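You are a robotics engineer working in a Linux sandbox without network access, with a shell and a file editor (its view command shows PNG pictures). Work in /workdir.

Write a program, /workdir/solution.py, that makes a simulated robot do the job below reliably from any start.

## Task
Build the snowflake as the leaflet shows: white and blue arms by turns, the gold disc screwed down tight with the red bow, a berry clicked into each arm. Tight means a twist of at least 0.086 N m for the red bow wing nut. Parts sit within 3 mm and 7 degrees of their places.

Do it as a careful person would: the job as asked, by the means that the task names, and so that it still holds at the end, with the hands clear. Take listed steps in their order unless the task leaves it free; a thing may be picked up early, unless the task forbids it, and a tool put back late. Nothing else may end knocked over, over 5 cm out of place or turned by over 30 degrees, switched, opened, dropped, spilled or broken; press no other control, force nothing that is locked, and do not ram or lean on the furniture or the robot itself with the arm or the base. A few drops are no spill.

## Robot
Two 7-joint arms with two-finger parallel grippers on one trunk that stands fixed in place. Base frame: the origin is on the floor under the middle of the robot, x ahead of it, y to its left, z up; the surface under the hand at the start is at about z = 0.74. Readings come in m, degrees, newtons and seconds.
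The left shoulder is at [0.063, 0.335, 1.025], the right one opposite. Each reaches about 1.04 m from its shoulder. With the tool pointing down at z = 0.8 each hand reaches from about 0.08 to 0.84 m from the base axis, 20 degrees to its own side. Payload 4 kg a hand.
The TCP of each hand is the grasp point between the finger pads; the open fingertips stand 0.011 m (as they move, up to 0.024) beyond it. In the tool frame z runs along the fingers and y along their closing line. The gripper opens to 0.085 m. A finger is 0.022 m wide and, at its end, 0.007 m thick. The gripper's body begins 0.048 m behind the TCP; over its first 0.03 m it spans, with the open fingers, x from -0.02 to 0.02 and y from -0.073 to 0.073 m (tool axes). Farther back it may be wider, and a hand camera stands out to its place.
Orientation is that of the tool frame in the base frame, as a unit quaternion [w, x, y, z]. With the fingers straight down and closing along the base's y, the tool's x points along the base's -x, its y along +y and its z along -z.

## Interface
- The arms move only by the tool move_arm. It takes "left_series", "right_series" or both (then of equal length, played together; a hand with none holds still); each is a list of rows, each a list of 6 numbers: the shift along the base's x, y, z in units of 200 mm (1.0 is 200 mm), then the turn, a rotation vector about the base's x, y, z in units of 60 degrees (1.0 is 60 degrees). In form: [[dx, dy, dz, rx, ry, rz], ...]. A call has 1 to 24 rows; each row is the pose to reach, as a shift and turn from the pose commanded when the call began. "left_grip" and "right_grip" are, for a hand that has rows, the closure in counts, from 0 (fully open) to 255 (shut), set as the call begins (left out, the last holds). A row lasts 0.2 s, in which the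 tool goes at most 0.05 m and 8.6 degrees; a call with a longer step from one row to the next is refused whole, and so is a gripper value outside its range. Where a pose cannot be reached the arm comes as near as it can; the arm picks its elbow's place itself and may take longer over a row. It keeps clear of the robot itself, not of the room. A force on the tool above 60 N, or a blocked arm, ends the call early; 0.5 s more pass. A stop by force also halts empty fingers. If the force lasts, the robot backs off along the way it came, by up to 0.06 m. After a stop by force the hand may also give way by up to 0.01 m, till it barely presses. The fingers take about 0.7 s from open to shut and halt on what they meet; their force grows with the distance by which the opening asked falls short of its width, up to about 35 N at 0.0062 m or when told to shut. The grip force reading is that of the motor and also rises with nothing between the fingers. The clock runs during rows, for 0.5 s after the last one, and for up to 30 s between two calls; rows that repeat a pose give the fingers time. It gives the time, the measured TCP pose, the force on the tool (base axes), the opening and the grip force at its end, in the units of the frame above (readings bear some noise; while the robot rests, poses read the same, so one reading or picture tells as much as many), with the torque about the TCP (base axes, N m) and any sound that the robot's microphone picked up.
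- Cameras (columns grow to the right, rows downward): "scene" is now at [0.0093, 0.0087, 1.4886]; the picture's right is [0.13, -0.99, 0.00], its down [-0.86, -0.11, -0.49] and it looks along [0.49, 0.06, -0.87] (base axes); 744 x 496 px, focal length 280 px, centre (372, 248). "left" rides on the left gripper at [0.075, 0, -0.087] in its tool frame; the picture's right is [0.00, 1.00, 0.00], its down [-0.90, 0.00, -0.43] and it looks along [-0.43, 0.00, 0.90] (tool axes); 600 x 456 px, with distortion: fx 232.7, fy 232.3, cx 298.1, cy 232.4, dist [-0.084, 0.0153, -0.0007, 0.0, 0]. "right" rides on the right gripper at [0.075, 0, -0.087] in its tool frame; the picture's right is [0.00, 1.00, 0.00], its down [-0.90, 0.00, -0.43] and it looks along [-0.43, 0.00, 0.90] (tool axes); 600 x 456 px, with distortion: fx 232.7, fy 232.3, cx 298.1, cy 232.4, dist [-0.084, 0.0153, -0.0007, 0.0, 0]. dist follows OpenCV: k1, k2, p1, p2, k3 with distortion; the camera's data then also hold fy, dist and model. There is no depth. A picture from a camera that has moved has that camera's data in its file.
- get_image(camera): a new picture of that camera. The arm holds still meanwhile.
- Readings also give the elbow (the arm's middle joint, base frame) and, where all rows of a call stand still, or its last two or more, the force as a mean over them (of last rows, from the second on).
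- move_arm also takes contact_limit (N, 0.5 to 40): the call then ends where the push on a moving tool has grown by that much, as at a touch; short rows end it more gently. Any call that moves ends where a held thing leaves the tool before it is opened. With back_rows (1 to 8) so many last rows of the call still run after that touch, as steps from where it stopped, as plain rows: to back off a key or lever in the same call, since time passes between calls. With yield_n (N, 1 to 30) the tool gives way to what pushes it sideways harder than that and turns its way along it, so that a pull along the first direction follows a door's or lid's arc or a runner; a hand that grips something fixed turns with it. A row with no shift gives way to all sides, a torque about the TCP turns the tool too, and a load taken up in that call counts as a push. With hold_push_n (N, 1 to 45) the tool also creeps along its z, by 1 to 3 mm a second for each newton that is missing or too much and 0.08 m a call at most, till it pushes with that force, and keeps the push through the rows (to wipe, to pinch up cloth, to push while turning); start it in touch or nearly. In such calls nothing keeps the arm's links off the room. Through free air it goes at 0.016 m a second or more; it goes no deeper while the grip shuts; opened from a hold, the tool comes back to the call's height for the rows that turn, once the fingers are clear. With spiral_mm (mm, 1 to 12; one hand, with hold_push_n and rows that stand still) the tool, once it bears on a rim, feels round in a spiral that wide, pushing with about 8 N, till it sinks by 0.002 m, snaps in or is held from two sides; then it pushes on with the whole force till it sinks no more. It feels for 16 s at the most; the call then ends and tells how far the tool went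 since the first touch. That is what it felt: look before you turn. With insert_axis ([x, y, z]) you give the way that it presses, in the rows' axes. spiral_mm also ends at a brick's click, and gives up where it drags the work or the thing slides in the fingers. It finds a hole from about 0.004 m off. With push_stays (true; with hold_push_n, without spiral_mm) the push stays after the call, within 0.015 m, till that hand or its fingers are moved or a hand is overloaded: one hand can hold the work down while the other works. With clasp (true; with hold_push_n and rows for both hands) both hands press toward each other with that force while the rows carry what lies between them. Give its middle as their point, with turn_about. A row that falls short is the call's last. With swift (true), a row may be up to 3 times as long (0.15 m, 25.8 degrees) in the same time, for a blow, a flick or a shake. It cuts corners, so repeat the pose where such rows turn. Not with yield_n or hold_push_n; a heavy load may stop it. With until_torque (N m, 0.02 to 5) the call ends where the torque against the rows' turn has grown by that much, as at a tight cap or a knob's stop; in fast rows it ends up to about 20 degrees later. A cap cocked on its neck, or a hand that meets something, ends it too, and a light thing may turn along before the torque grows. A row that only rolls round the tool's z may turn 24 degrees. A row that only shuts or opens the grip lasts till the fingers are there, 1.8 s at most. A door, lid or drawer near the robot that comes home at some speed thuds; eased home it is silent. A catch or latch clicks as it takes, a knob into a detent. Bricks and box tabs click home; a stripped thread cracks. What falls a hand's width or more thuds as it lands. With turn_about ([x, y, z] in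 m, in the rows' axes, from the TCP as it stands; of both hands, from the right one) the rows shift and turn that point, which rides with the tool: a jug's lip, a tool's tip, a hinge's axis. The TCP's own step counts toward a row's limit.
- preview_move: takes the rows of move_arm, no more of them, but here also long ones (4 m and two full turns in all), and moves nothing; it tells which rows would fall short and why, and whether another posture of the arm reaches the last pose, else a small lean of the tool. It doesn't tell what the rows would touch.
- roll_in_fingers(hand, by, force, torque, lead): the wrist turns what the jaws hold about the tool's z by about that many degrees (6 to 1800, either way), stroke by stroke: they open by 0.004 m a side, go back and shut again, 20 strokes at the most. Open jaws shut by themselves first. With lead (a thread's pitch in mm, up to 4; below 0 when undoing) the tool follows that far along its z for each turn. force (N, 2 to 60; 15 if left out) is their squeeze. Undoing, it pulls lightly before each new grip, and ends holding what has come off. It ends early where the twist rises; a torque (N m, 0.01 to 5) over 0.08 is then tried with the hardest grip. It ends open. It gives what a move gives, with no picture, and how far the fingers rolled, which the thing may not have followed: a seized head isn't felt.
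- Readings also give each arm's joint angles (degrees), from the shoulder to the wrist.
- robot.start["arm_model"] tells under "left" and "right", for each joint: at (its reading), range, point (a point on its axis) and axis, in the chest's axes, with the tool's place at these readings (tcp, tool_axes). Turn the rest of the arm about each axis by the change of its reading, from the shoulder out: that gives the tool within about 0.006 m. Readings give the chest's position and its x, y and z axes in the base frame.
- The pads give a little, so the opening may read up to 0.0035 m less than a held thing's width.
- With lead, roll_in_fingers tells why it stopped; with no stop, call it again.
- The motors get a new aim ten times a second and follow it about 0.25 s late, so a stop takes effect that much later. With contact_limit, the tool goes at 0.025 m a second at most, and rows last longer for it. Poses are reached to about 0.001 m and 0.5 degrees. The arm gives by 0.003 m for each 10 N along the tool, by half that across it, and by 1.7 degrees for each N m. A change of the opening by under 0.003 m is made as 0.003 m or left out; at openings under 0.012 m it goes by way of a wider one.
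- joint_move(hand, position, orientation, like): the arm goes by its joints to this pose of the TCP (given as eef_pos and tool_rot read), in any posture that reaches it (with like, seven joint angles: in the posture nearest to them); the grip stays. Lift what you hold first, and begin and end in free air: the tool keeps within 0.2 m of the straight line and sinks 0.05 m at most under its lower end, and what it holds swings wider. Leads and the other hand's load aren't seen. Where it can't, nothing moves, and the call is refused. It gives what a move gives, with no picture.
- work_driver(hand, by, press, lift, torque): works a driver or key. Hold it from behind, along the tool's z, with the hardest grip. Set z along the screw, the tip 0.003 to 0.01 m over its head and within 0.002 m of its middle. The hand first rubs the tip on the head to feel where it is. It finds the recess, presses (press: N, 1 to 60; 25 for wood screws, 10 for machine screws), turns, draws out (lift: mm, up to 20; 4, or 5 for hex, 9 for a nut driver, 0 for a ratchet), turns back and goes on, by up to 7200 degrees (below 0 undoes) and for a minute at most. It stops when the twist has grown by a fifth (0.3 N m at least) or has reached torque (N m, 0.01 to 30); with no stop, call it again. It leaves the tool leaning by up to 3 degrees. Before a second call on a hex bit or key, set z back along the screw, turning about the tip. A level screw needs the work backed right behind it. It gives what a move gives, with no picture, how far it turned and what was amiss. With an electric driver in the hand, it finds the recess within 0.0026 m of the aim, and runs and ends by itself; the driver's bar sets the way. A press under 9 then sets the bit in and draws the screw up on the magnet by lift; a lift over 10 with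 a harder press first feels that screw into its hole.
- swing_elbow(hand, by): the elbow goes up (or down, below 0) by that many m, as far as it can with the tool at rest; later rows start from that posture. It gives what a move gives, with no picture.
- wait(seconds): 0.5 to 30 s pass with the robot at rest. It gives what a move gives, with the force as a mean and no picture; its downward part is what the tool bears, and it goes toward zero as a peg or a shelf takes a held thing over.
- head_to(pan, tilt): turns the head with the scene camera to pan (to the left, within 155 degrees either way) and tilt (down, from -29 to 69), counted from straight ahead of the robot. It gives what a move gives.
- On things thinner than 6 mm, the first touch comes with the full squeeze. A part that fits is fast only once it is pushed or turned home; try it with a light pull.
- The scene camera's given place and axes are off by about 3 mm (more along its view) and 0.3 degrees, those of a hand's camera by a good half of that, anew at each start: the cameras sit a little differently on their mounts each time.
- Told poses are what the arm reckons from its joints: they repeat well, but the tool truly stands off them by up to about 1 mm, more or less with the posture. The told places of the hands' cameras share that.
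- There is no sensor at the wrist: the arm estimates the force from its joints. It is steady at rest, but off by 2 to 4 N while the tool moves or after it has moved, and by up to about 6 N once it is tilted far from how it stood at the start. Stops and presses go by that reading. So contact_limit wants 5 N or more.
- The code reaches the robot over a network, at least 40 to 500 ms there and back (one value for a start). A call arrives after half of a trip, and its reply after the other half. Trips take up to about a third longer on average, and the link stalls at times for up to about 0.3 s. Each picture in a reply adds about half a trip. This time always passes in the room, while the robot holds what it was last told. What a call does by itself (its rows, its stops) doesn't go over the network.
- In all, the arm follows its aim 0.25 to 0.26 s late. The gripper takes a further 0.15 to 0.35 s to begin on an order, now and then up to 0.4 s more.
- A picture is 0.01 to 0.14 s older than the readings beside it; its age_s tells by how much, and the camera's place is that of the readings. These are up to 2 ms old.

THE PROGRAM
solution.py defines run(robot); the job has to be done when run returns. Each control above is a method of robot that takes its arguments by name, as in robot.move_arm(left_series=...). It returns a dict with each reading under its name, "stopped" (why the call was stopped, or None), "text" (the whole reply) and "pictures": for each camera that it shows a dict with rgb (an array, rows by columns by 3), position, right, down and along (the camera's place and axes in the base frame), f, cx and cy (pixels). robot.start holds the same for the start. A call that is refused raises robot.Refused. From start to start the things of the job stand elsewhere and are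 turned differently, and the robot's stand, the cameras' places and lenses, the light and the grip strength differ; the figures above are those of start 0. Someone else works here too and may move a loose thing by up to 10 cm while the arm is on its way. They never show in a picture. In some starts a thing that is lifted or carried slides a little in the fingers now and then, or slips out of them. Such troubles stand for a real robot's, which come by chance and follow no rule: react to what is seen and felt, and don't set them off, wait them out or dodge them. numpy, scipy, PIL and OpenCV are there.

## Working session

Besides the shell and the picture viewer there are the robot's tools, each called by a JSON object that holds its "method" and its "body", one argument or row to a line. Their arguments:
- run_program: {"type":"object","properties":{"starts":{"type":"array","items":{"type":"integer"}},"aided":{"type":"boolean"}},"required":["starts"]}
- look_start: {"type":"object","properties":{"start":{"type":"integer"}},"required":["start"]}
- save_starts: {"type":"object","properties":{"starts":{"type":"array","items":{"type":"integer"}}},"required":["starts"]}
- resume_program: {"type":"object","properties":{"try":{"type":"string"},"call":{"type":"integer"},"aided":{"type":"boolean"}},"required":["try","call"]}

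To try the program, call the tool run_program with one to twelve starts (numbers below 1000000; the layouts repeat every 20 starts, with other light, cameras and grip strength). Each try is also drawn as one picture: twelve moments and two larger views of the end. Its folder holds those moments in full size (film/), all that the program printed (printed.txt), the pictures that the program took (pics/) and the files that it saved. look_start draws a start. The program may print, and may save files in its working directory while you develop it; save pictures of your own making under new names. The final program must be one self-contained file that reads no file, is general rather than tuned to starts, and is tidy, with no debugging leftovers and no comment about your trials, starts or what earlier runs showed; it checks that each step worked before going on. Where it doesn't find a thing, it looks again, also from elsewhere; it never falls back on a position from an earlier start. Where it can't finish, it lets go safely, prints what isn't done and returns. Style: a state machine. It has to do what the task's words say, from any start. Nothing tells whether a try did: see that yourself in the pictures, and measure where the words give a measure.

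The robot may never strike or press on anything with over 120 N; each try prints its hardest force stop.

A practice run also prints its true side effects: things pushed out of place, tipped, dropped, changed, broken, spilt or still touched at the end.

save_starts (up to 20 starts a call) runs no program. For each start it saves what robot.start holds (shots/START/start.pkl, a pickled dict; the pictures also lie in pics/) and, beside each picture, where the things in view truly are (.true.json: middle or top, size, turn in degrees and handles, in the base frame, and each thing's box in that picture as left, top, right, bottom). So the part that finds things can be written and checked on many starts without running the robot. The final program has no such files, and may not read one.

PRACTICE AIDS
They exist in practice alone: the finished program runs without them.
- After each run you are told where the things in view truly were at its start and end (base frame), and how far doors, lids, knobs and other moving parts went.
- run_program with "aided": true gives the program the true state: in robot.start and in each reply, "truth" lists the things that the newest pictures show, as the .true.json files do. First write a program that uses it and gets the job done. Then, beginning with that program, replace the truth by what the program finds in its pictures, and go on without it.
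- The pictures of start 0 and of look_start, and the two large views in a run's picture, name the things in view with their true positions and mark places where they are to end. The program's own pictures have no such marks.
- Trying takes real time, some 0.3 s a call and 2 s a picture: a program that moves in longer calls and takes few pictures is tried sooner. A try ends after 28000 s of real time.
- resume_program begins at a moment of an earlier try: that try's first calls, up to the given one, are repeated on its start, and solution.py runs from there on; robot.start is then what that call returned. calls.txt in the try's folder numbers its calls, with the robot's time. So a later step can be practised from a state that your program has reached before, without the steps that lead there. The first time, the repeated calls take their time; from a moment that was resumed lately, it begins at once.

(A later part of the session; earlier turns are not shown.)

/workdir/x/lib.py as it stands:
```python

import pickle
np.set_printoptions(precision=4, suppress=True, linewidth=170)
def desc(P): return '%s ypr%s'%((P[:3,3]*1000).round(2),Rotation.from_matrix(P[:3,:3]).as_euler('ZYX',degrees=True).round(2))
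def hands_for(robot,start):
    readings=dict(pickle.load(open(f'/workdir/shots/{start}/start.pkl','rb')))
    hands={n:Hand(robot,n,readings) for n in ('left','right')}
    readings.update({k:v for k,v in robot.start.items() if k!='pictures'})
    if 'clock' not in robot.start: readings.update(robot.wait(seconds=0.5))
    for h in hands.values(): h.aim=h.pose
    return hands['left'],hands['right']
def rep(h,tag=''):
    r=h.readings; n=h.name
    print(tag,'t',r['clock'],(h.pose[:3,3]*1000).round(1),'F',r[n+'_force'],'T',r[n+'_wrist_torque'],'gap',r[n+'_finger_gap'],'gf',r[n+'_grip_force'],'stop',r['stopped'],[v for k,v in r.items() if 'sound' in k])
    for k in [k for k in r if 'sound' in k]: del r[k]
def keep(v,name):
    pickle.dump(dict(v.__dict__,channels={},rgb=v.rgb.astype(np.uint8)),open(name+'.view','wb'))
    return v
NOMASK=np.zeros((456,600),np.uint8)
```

```bash
cd /workdir && ls -la . src x runs | head -120 && cat build.sh
```

```text
.:
total 104
drwxr-xr-x 11 agent agent  4096 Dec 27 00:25 .
drwxr-xr-x 22 root  root   4096 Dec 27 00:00 ..
drwxr-xr-x  2 agent agent  4096 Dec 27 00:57 __pycache__
-rwxr-xr-x  1 agent agent   297 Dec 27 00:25 build.sh
-rw-r--r--  1 agent agent  1757 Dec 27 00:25 dev.py
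-rw-r--r--  1 agent agent  3460 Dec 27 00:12 meas.py
-rw-r--r--  1 agent agent  1082 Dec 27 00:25 mont.py
drwxr-xr-x  2 agent agent  4096 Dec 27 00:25 old
drwxr-xr-x  2 agent agent  4096 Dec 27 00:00 pics
drwxr-xr-x 29 agent agent  4096 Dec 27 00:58 runs
drwxr-xr-x 22 agent agent  4096 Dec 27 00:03 shots
-rw-r--r--  1 agent agent 32879 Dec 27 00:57 solution.py
drwxr-xr-x  2 agent agent  4096 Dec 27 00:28 src
drwxr-xr-x  3 agent agent  4096 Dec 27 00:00 start0
drwxr-xr-x  2 agent agent  4096 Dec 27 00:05 v
-rw-r--r--  1 agent agent  1678 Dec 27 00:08 vis.py
drwxr-xr-x  2 agent agent  4096 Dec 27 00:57 x

runs:
total 116
drwxr-xr-x 29 agent agent 4096 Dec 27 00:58 .
drwxr-xr-x 11 agent agent 4096 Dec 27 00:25 ..
drwxr-xr-x  4 agent agent 4096 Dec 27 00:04 002_start0
drwxr-xr-x  4 agent agent 4096 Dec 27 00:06 003_start0
drwxr-xr-x  4 agent agent 4096 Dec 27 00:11 004_start0
drwxr-xr-x  4 agent agent 4096 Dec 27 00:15 005_start0
drwxr-xr-x  4 agent agent 4096 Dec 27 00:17 006_start0
drwxr-xr-x  4 agent agent 4096 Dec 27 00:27 007_start0
drwxr-xr-x  4 agent agent 4096 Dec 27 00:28 008_start0
drwxr-xr-x  4 agent agent 4096 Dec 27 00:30 009_start0
drwxr-xr-x  4 agent agent 4096 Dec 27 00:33 010_start0
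drwxr-xr-x  4 agent agent 4096 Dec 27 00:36 011_start0
drwxr-xr-x  4 agent agent 4096 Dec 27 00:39 012_start0
drwxr-xr-x  4 agent agent 4096 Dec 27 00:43 013_start0
drwxr-xr-x  4 agent agent 4096 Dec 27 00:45 014_start0
drwxr-xr-x  4 agent agent 4096 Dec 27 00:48 015_start0
drwxr-xr-x  4 agent agent 4096 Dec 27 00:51 016_start0
drwxr-xr-x  4 agent agent 4096 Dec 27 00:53 017_start0
drwxr-xr-x  4 agent agent 4096 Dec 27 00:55 018_start0
drwxr-xr-x  4 agent agent 4096 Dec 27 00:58 019_start0
drwxr-xr-x  4 agent agent 4096 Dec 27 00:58 019_start1
drwxr-xr-x  4 agent agent 4096 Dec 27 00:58 019_start2
drwxr-xr-x  4 agent agent 4096 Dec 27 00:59 019_start3
drwxr-xr-x  4 agent agent 4096 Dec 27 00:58 019_start4
drwxr-xr-x  4 agent agent 4096 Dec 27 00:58 019_start5
drwxr-xr-x  4 agent agent 4096 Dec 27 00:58 019_start6
drwxr-xr-x  4 agent agent 4096 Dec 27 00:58 019_start7
drwxr-xr-x  4 agent agent 4096 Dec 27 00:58 019_start8
drwxr-xr-x  4 agent agent 4096 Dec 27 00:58 019_start9

src:
total 44
drwxr-xr-x  2 agent agent  4096 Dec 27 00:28 .
drwxr-xr-x 11 agent agent  4096 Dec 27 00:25 ..
-rw-r--r--  1 agent agent  3691 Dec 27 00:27 a_base.py
-rw-r--r--  1 agent agent  4699 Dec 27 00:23 b_view.py
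-rw-r--r--  1 agent agent 12211 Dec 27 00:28 c_shape.py
-rw-r--r--  1 agent agent 10085 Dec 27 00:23 e_hand.py

x:
total 64
drwxr-xr-x  2 agent agent 4096 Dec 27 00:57 .
drwxr-xr-x 11 agent agent 4096 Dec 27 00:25 ..
-rw-r--r--  1 agent agent  953 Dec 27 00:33 e10.py
-rw-r--r--  1 agent agent 1431 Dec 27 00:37 e11.py
-rw-r--r--  1 agent agent 1160 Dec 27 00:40 e12.py
-rw-r--r--  1 agent agent 1177 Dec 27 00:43 e13.py
-rw-r--r--  1 agent agent 2516 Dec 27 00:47 e14.py
-rw-r--r--  1 agent agent 4106 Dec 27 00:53 e15.py
-rw-r--r--  1 agent agent 1110 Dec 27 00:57 e16.py
-rw-r--r--  1 agent agent 1340 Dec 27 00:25 e6.py
-rw-r--r--  1 agent agent 3182 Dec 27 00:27 e7.py
-rw-r--r--  1 agent agent 1427 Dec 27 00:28 e8.py
-rw-r--r--  1 agent agent 3995 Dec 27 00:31 e9.py
-rw-r--r--  1 agent agent 1083 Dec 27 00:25 lib.py
-rw-r--r--  1 agent agent 1059 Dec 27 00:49 t5.py
#!/bin/bash
# ./build.sh            -> the real program
# ./build.sh exp.py     -> the program with an experiment appended (its run() wins)
cd /workdir
cat src/[a-z]_*.py > solution.py
for f in "$@"; do cat x/lib.py "$f" >> solution.py; done
python3 -m py_compile solution.py && wc -l solution.py
```

```bash
cd /workdir && cat src/a_base.py src/b_view.py src/c_shape.py
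```

```text
"""Builds the foam snowflake: six arms into the hub, the gold disc, the red bow, six berries.

Lengths are in metres and angles in degrees. A pose is a 4 x 4 matrix in the base frame.
"""
from dataclasses import dataclass

import cv2
import numpy as np
from scipy.ndimage import map_coordinates
from scipy.optimize import minimize
from scipy.spatial.transform import Rotation

MM = 0.001
UP = np.array([0.0, 0.0, 1.0])

# The kit. Heights count from the top of the work board.
TABLE_Z = 0.74
BOARD_THICK = 9 * MM
BOARD_BOX = (-0.14, 0.16, -0.36, 0.36)         # x and y limits, seen from the hub
RACK_BOX = (0.088, 0.112, 0.16, 0.34)
RACK_TOP = 14 * MM
HUB_TOP = 17 * MM
STUD_TOP = 40 * MM
ARM_THICK = 18 * MM
ARM_SPAN = 48.7 * MM                           # across the long branches, where it is gripped
ARM_SEAT = 70.0 * MM                           # from the hub's axis to a seated arm's grip point
ARM_TAIL = -44.2 * MM
ARM_HOLE = 10.8 * MM
DISC_RADIUS = 35.3 * MM
DISC_HEIGHT = 14 * MM
BOSS_WIDTH = 29 * MM
BOW_LENGTH = 42 * MM
BOW_HEIGHT = 14 * MM
BALL_RADIUS = 7.6 * MM
STEM_RADIUS = 2.95 * MM
STEM_TIP = 19 * MM                             # from the middle of a berry's ball
BERRY_SEAT = 7.5 * MM                          # the ball's middle over the face that it sits on
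LEAFLET_SIZE = (0.193, 0.42, 0.265)


# ---------------------------------------------------------------- poses

def unit(v):
    v = np.asarray(v, float)
    return v / (np.linalg.norm(v, axis=-1, keepdims=True) + 1e-12)


def shift(x=0.0, y=0.0, z=0.0):
    pose = np.eye(4)
    pose[:3, 3] = x, y, z
    return pose


def spin(rotvec):
    """The pose of a turn by a rotation vector in degrees."""
    pose = np.eye(4)
    pose[:3, :3] = Rotation.from_rotvec(rotvec, degrees=True).as_matrix()
    return pose


def turn(axis, angle):
    return spin(np.eye(3)["xyz".index(axis)] * angle)


def placed(pose, position):
    """The same orientation at another position."""
    pose = pose.copy()
    pose[:3, 3] = position
    return pose


def inverse(pose):
    return np.linalg.inv(pose)


def apply(pose, points):
    return np.asarray(points, float) @ pose[:3, :3].T + pose[:3, 3]


def turn_between(a, b):
    """The rotation vector, in base axes, that takes pose a's orientation to pose b's."""
    return Rotation.from_matrix(b[:3, :3] @ a[:3, :3].T).as_rotvec(degrees=True)


def angle_between(u, v):
    return float(np.degrees(np.arccos(np.clip(unit(u) @ unit(v), -1, 1))))


def turn_onto(u, v):
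    """The shortest turn that takes direction u to direction v."""
    return spin(unit(np.cross(u, v)) * angle_between(u, v))


def heading(v):
    return float(np.degrees(np.arctan2(v[1], v[0])))


def wrap(angle, period=360.0):
    return (angle + period / 2) % period - period / 2


def flat(x, y, z, yaw=0.0):
    return shift(x, y, z) @ turn("z", yaw)


def pointing_down(yaw, tilt=0.0):
    """A tool orientation with the camera at the side opposite to the heading yaw.

    A tilt swings the fingertips toward the camera's side, so that the camera goes up.
    """
    return turn("z", yaw) @ turn("y", 180 + tilt)


def apart(a, b):
    """The level distance between two positions."""
    return float(np.hypot(*(np.asarray(a)[:2] - np.asarray(b)[:2])))


def box(x0, x1, y0, y1, z0, z1):
    return np.array([[x, y, z] for x in (x0, x1) for y in (y0, y1) for z in (z0, z1)], float)


def ring(radius, z, count=24):
    a = np.arange(count) * 2 * np.pi / count
    return np.c_[radius * np.cos(a), radius * np.sin(a), np.full(count, z)]


def prism(outline, z0, z1):
    outline = np.asarray(outline, float)
    return np.vstack([np.c_[outline, np.full(len(outline), z)] for z in (z0, z1)])


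# ---------------------------------------------------------------- pictures

class View:
    """A picture with its camera. A hand's camera has its mount in the tool frame and the opening."""

    def __init__(self, picture, mount=None, gap=0.085):
        self.rgb = picture["rgb"].astype(np.float32)
        self.eye = np.array(picture["position"], float)
        axes = np.array([picture["right"], picture["down"], picture["along"]], float).T
        self.axes = Rotation.from_matrix(axes).as_matrix()
        self.pose = shift(*self.eye)
        self.pose[:3, :3] = self.axes
        self.focal = np.array([picture["f"], picture.get("fy", picture["f"])])
        self.centre = np.array([picture["cx"], picture["cy"]])
        self.dist = np.array(picture.get("dist", np.zeros(5)), float)
        self.channels = {}
        self.fingers = np.zeros(self.rgb.shape[:2], np.uint8)
        if mount is not None:
            self.tool = self.pose @ inverse(mount)
            self.fingers = self.cover([apply(self.tool, piece) for piece in finger_pieces(gap)])

    def project(self, points):
        q = (np.asarray(points) - self.eye) @ self.axes
        depth = np.maximum(q[..., 2], 1e-3)
        x, y = q[..., 0] / depth, q[..., 1] / depth
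        r = np.minimum(x * x + y * y, 6.0)
        k1, k2, p1, p2, k3 = self.dist
        g = 1 + r * (k1 + r * (k2 + r * k3))
        u = x * g + 2 * p1 * x * y + p2 * (r + 2 * x * x)
        v = y * g + p1 * (r + 2 * y * y) + 2 * p2 * x * y
        return np.stack([u, v], -1) * self.focal + self.centre

    def ray(self, pixel):
        seen = (np.asarray(pixel, float) - self.centre) / self.focal
        xy = seen.copy()
        for _ in range(12):
            point = self.eye + self.axes @ np.r_[xy, 1.0]
            xy += seen - (self.project(point) - self.centre) / self.focal
        return unit(self.axes @ np.r_[xy, 1.0])

    def on_level(self, pixel, z):
        ray = self.ray(pixel)
        return self.eye + ray * (z - self.eye[2]) / min(ray[2], -0.05)

    def cover(self, pieces, grow=2):
        """The mask of the pixels that these convex pieces cover."""
        mask = np.zeros(self.rgb.shape[:2], np.uint8)
        for piece in pieces:
            pixels = np.clip(self.project(piece), -4000, 4000)
            cv2.fillConvexPoly(mask, cv2.convexHull(np.round(pixels).astype(np.int32)), 1)
        return cv2.dilate(mask, np.ones((2 * grow + 1, 2 * grow + 1), np.uint8))

    def shows(self, pixels, hidden=None, border=4):
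        """Which of these pixels lie in the picture and outside the mask hidden."""
        height, width = self.fingers.shape
        u, v = np.round(np.clip(pixels, -9, 9999)).astype(int).T
        inside = (u >= border) & (u < width - border) & (v >= border) & (v < height - border)
        mask = self.fingers if hidden is None else hidden
        return (inside & (mask[v.clip(0, height - 1), u.clip(0, width - 1)] == 0)).T

    def channel(self, mix):
        """The picture as one slightly smoothed channel, mixed from red, green and blue."""
        if mix not in self.channels:
            self.channels[mix] = cv2.GaussianBlur(self.rgb @ np.float32(mix), (0, 0), 0.6)
        return self.channels[mix]


def sample(image, pixels):
    return map_coordinates(image, [pixels[..., 1], pixels[..., 0]], order=1, mode="nearest")


# ---------------------------------------------------------------- the hand's shape

def fingertip(gap):
    """How far the fingertips stand beyond the TCP at this opening."""
    return np.interp(gap, np.array([0, 18, 28, 38, 52, 69, 85]) * MM,
                     np.array([24.1, 24.0, 23.6, 22.8, 20.6, 16.6, 11.0]) * MM)


def finger_pieces(gap):
    """The fingers and the palm as convex pieces in the tool frame; the two pads come first."""
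    y, tip = gap / 2 / MM, fingertip(gap) / MM
    knuckle = np.interp(gap, [0, 0.018, 0.052, 0.085], [62, 66, 71, 74])
    side = [box(-11, 11, y, y + 7.5, tip - 38, tip),
            box(-11, 11, y + 7, y + 13, tip - 40, tip - 6),
            np.vstack([box(-14, 14, y + 1, y + 28, tip - 52, tip - 41),
                       box(-14, 14, knuckle - 14, knuckle, -85, -65)]),
            np.vstack([box(-19.5, 19.5, y, y + 13, tip - 50, tip - 38),
                       box(-19.5, 19.5, 7, 20, -80, -68)])]
    pieces = [piece * [1, sign, 1] for piece in side for sign in (1, -1)]
    return [piece * MM for piece in pieces + [box(-18, 18, -32, 32, -100, -47)]]


WRIST_PIECES = [piece * MM for piece in (
    np.vstack([ring(39, -100), ring(39, -160)]),
    np.vstack([ring(42, -160), ring(48, -330)]),
    box(35, 102, -20, 20, -128, -82),
    box(-58, -30, -21, 21, -121, -82),
    box(35, 90, -47, 47, -174, -132))]


# ---------------------------------------------------------------- the parts' shapes

# Colour mixes that are high on a part and fall across its edge.
WHITE = (0.34, 0.33, 0.33)
BLUE = (-0.7, 0.0, 1.0)
GOLD = (0.6, 0.4, -1.0)
RED = (1.0, -1.25, 0.25)
WOOD = (0.2, 0.8, -0.9)
DARK = (-0.34, -0.33, -0.33)


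@dataclass
class Edges:
    """Points on a part's edges, with the way along the edge and the way out of the part."""
    points: np.ndarray
    along: np.ndarray
    outward: np.ndarray
    mix: tuple

    def where(self, keep):
        return Edges(self.points[keep], self.along[keep], self.outward[keep], self.mix)


def outline_edges(outline, z, mix, step=1.2 * MM):
    """The edges of a level face whose outline runs counter-clockwise."""
    points, along = [], []
    for a, b in zip(outline, np.roll(outline, -1, 0)):
        length = np.linalg.norm(b - a)
        count = int((length - 1.2 * MM) / step) + 1
        for s in length / 2 + (np.arange(count) - (count - 1) / 2) * step:
            points.append([*(a + (b - a) * s / length), z])
            along.append([*(b - a) / length, 0.0])
    return Edges(np.array(points), np.array(along), np.cross(along, UP), mix)


def circle_edges(radius, z, mix, count, hole=False, x=0.0):
    radial = ring(1.0, 0.0, count)
    return Edges(radial * radius + [x, 0, z], np.cross(UP, radial), -radial if hole else radial, mix)


def outline_seen_from(eye, pieces, mix, step=0.9 * MM):
    """The edges along which a union of convex pieces stands out, as seen from eye."""
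    way = unit(np.vstack(pieces).mean(0) - eye)
    right = unit(np.cross(way, np.eye(3)[np.argmin(abs(way))]))
    axes = np.array([right, np.cross(way, right)]).T

    def picture(points):
        return ((points - eye) @ axes / ((points - eye) @ way)[:, None] * 1000).astype(np.float32)

    corners = [piece[cv2.convexHull(picture(piece), returnPoints=False)[:, 0]] for piece in pieces]
    points, along, outward = [], [], []
    for k, hull in enumerate(corners):
        sides = np.roll(hull, -1, 0) - hull
        counts = np.maximum(np.round(np.linalg.norm(sides, axis=1) / step), 1).astype(int)
        side = np.repeat(np.arange(len(hull)), counts)
        share = np.concatenate([(np.arange(n) + 0.5) / n for n in counts])
        mine = hull[side] + sides[side] * share[:, None]
        normal = unit(np.cross(sides[side], mine - eye))
        normal *= np.sign(np.sum(normal * (mine - hull.mean(0)), 1))[:, None]
        keep = np.ones(len(mine), bool)
        probe = picture(mine + normal * 0.8 * MM)
        for other in corners[:k] + corners[k + 1:]:
            a = picture(other)
            e, d = np.roll(a, -1, 0) - a, probe[:, None] - a
            cross = e[:, 0] * d[..., 1] - e[:, 1] * d[..., 0]
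            keep &= ~((cross >= 0).all(1) | (cross <= 0).all(1))
        points.append(mine[keep])
        along.append(unit(sides[side])[keep])
        outward.append(normal[keep])
    return Edges(np.vstack(points), np.vstack(along), np.vstack(outward), mix)


def mirrored(half):
    """A whole outline in metres from its left half in mm, listed from tail to tip."""
    half = np.array(half, float)
    return np.vstack([half * [1, -1], half[half[:, 1] > 0][::-1]]) * MM


class Shape:
    """A part's edges to find it by and its convex pieces, in its own frame."""
    fixed_edges = ()
    pieces = ()

    def edges(self, eye):
        return self.fixed_edges


class ArmShape(Shape):
    """x runs to the tip; the origin lies on the top face between the long branches' ends."""
    OUTLINE = mirrored([
        (-44.2, 10.55), (-26.9, 6.0), (-26.9, 8), (-12.1, 8), (-3.5, 22.9), (0, 24.35), (3.3, 22.95),
        (4.85, 18.9), (-1.45, 8), (2.8, 8.1), (6.15, 10.4), (10.7, 11.15), (15, 10.2), (17.9, 8.05),
        (22.6, 8.05), (27.8, 17.05), (31.2, 18.35), (34.45, 16.95), (36, 13.1), (33.1, 8), (35.8, 8.3),
        (48.4, 0)])

    def __init__(self, mix, squash=1.0):
        self.mix = mix
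        outline = self.OUTLINE * [1, squash]
        hole = circle_edges(2.9 * MM, 0, mix, 16, hole=True, x=ARM_HOLE)
        hole.points[:, 1] *= squash
        self.fixed_edges = [outline_edges(outline, 0, mix), hole]
        count = len(outline)
        spans = [[0, 1], [2, 3, 14, 20, 21], [9, 10, 11, 12, 13]]
        groups = [span + [count - 1 - i for i in span] for span in spans]
        for branch in ([3, 4, 5, 6, 7, 8], [14, 15, 16, 17, 18, 19]):
            groups += [branch, [count - 1 - i for i in branch]]
        self.pieces = [prism(outline[group], -ARM_THICK + (4 * MM if k == 0 else 0), 0)
                       for k, group in enumerate(groups)]


class HubShape(Shape):
    """The origin lies on the top face at the stud; x runs through a slot."""

    def __init__(self):
        sector = np.array([(42, -6.55, 0), (24.4, -11.25, 0), (24.4, 11.25, 0), (42, 6.55, 0),
                           (42, 24.25, 0)]) * MM
        self.outline = np.vstack([apply(turn("z", 60 * k), sector) for k in range(6)])[:, :2]
        self.fixed_edges = [outline_edges(self.outline, 0, WHITE)]
        self.pieces = [prism(self.outline[4::5], -HUB_TOP, 0),
                       np.vstack([ring(3 * MM, 0, 8), ring(3 * MM, STUD_TOP - HUB_TOP, 8)])]

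    def rim(self):
        """The hub with only its outer edges, which stay in sight when its slots are filled."""
        edges = self.fixed_edges[0]
        radial = np.sum(edges.points * edges.outward, 1)
        shape = Shape()
        shape.fixed_edges = [edges.where((radial > 41 * MM) & (np.linalg.norm(edges.points, axis=1) > 43.2 * MM))]
        shape.pieces = self.pieces
        return shape


class DiscShape(Shape):
    """The origin lies in the middle of the underside."""

    def __init__(self):
        self.pieces = [np.vstack([ring(DISC_RADIUS, 0, 72), ring(DISC_RADIUS, 3 * MM, 72)]),
                       np.vstack([ring(BOSS_WIDTH / 2, 3 * MM), ring(BOSS_WIDTH / 2, DISC_HEIGHT)])]
        self.hole = circle_edges(3.2 * MM, DISC_HEIGHT, GOLD, 24, hole=True)

    def edges(self, eye):
        return [outline_seen_from(eye, self.pieces, GOLD, 3 * MM), self.hole]


class BowShape(Shape):
    """The origin lies at the mouth of the thread, z along the thread and x along the wings."""

    def __init__(self):
        wing = np.array([(6, -2.7), (19.1, -7.3), (20.7, -5.2), (20.7, 5.2), (19.1, 7.3), (6, 2.7)]) * MM
        knot = np.vstack([ring(7.2 * MM, 0), ring(7.2 * MM, 11 * MM), ring(5.3 * MM, BOW_HEIGHT)])
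        self.pieces = [knot] + [prism(wing * sign, 0, 12.5 * MM) for sign in (1, -1)]

    def edges(self, eye):
        return [outline_seen_from(eye, self.pieces, RED)]


class BerryShape(Shape):
    """The origin lies in the middle of the ball, and the stem runs along -z."""

    def __init__(self):
        lifts = np.radians(np.arange(-75, 90, 30))
        ball = np.vstack([ring(BALL_RADIUS * np.cos(a), BALL_RADIUS * np.sin(a), 12) for a in lifts])
        self.stem = np.vstack([ring(STEM_RADIUS, -BERRY_SEAT, 16), ring(STEM_RADIUS, 1.4 * MM - STEM_TIP, 16),
                               ring(STEM_RADIUS - 1.1 * MM, -STEM_TIP, 16)])
        self.pieces = [ball, self.stem]

    def edges(self, eye):
        way, distance = unit(eye), np.linalg.norm(eye)
        radial = apply(turn_onto(UP, way + 1e-6), ring(1.0, 0.0, 48))
        lean = BALL_RADIUS / distance
        outward = radial * np.sqrt(1 - lean ** 2) + way * lean
        ball = Edges(outward * BALL_RADIUS, np.cross(way, radial), outward, RED)
        stem = outline_seen_from(eye, [self.stem], WOOD, 0.6 * MM)
        sight = unit(stem.points - eye)
        off_ball = np.linalg.norm(np.cross(sight, eye), axis=1) > BALL_RADIUS + 0.8 * MM
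        return [ball.where(outward[:, 2] > -0.55), stem.where(off_ball & (stem.points[:, 2] < -9.5 * MM))]


ARMS = {"white": ArmShape(WHITE), "blue": ArmShape(BLUE)}
HUB, DISC, BOW, BERRY = HubShape(), DiscShape(), BowShape(), BerryShape()


# ---------------------------------------------------------------- fitting a shape to pictures

@dataclass
class Fit:
    pose: np.ndarray
    match: float        # the share of the edge points in sight that have an edge right at them
    seen: float         # the share of the edge points that are in sight
    matches: list       # match for each group of edges

    def good(self, match=0.6, seen=0.3):
        return self.match >= match and self.seen >= seen


def search_edges(view, edges, pose, reach, hidden):
    """Looks across each projected edge point for the three strongest steps in colour.

    Returns how the points move across their edges with the pose, and the steps' offsets in pixels.
    """
    points = apply(pose, edges.points)
    pixels = view.project(points)
    shown = view.shows(pixels, hidden) if len(points) else np.zeros(0, bool)
    points, pixels = points[shown], pixels[shown]
    slope = np.stack([view.project(points + step) - pixels for step in np.eye(3) * 1e-5], -1) / 1e-5
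    along = unit(np.einsum("nij,nj->ni", slope, edges.along[shown] @ pose[:3, :3].T))
    outward = np.einsum("nij,nj->ni", slope, edges.outward[shown] @ pose[:3, :3].T)
    across = along[:, ::-1] * [1, -1]
    across *= np.sign(np.sum(across * outward, 1))[:, None]
    steps = np.arange(-reach - 1.25, reach + 1.3, 0.25)
    lines = pixels[:, None] + steps[:, None] * across[:, None]
    profile = sum(sample(view.channel(edges.mix), lines + k * along[:, None]) for k in (-0.7, 0, 0.7)) / 3
    fall, steps = profile[:, :-8] - profile[:, 8:], steps[4:-4]
    before, here, after = fall[:, :-2], fall[:, 1:-1], fall[:, 2:]
    peak = (here >= before) & (here > after) & (here > 7) & (here > 0.3 * fall.max(1, keepdims=True, initial=0))
    exact = steps[1:-1] + 0.125 * (before - after) / np.minimum(before - 2 * here + after, -1e-6)
    best = np.argsort(-here * peak, axis=1)[:, :3]
    offsets = np.take_along_axis(np.where(peak, exact, 1e3), best, 1)
    pull = np.einsum("ni,nij->nj", across, slope)
    jacobian = np.c_[pull * MM, np.cross(points - pose[:3, 3], pull) * np.pi / 180, np.ones(len(points))]
    return jacobian, offsets


def fit(views, shape, start, slack, reaches=(6, 4, 2.5, 1.5), hidden=None, prior=None):
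    """Moves a shape from the pose start till its edges lie on those of the pictures.

    slack tells how far the pose may lie from prior (start, if there is none): in mm along the
    base axes and in degrees about them. hidden holds a mask for each view, else the fingers hide.
    """
    pose, bloom = start.copy(), 0.0
    prior = start if prior is None else prior
    stiffness = 1 / np.r_[slack, 0.15] ** 2
    hidden = hidden or [None] * len(views)
    for reach in reaches:
        found, total = [], 0
        for view, mask in zip(views, hidden):
            for edges in shape.edges(apply(inverse(pose), view.eye)):
                found.append(search_edges(view, edges, pose, reach, mask))
                total += len(edges.points)
        jacobian, offsets = (np.vstack(part) for part in zip(*found))
        if len(offsets) < 8:
            return Fit(pose, 0.0, 0.0, [0.0] * len(found))
        gone = np.r_[(pose - prior)[:3, 3] / MM, turn_between(prior, pose), 0.0]
        step = np.r_[np.zeros(6), bloom]
        for width in np.geomspace(reach * 0.6, max(reach * 0.2, 0.35), 6):
            misses = offsets - (jacobian @ step)[:, None]
            miss = misses[np.arange(len(misses)), abs(misses).argmin(1)]
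            weight = (abs(miss) < 100) / (1 + (miss / width) ** 2) ** 2 / max(width, 0.6) ** 2
            normal = jacobian.T @ (jacobian * weight[:, None]) + np.diag(stiffness)
            step += np.linalg.solve(normal, jacobian.T @ (weight * miss) - stiffness * (gone + step))
        pose = placed(spin(step[3:6]) @ pose, pose[:3, 3] + step[:3] * MM)
        bloom = step[6]
    hit = abs(offsets - (jacobian @ step)[:, None]).min(1) < 0.7
    groups = np.split(hit, np.cumsum([len(part[1]) for part in found])[:-1])
    return Fit(pose, float(hit.mean()), len(hit) / total, [g.sum() / max(len(g), 1) for g in groups])


def best_fit(views, shape, starts, slack, **options):
    fits = [fit(views, shape, start, slack, **options) for start in starts]
    return max(fits, key=lambda f: f.match * np.sqrt(f.seen))
```

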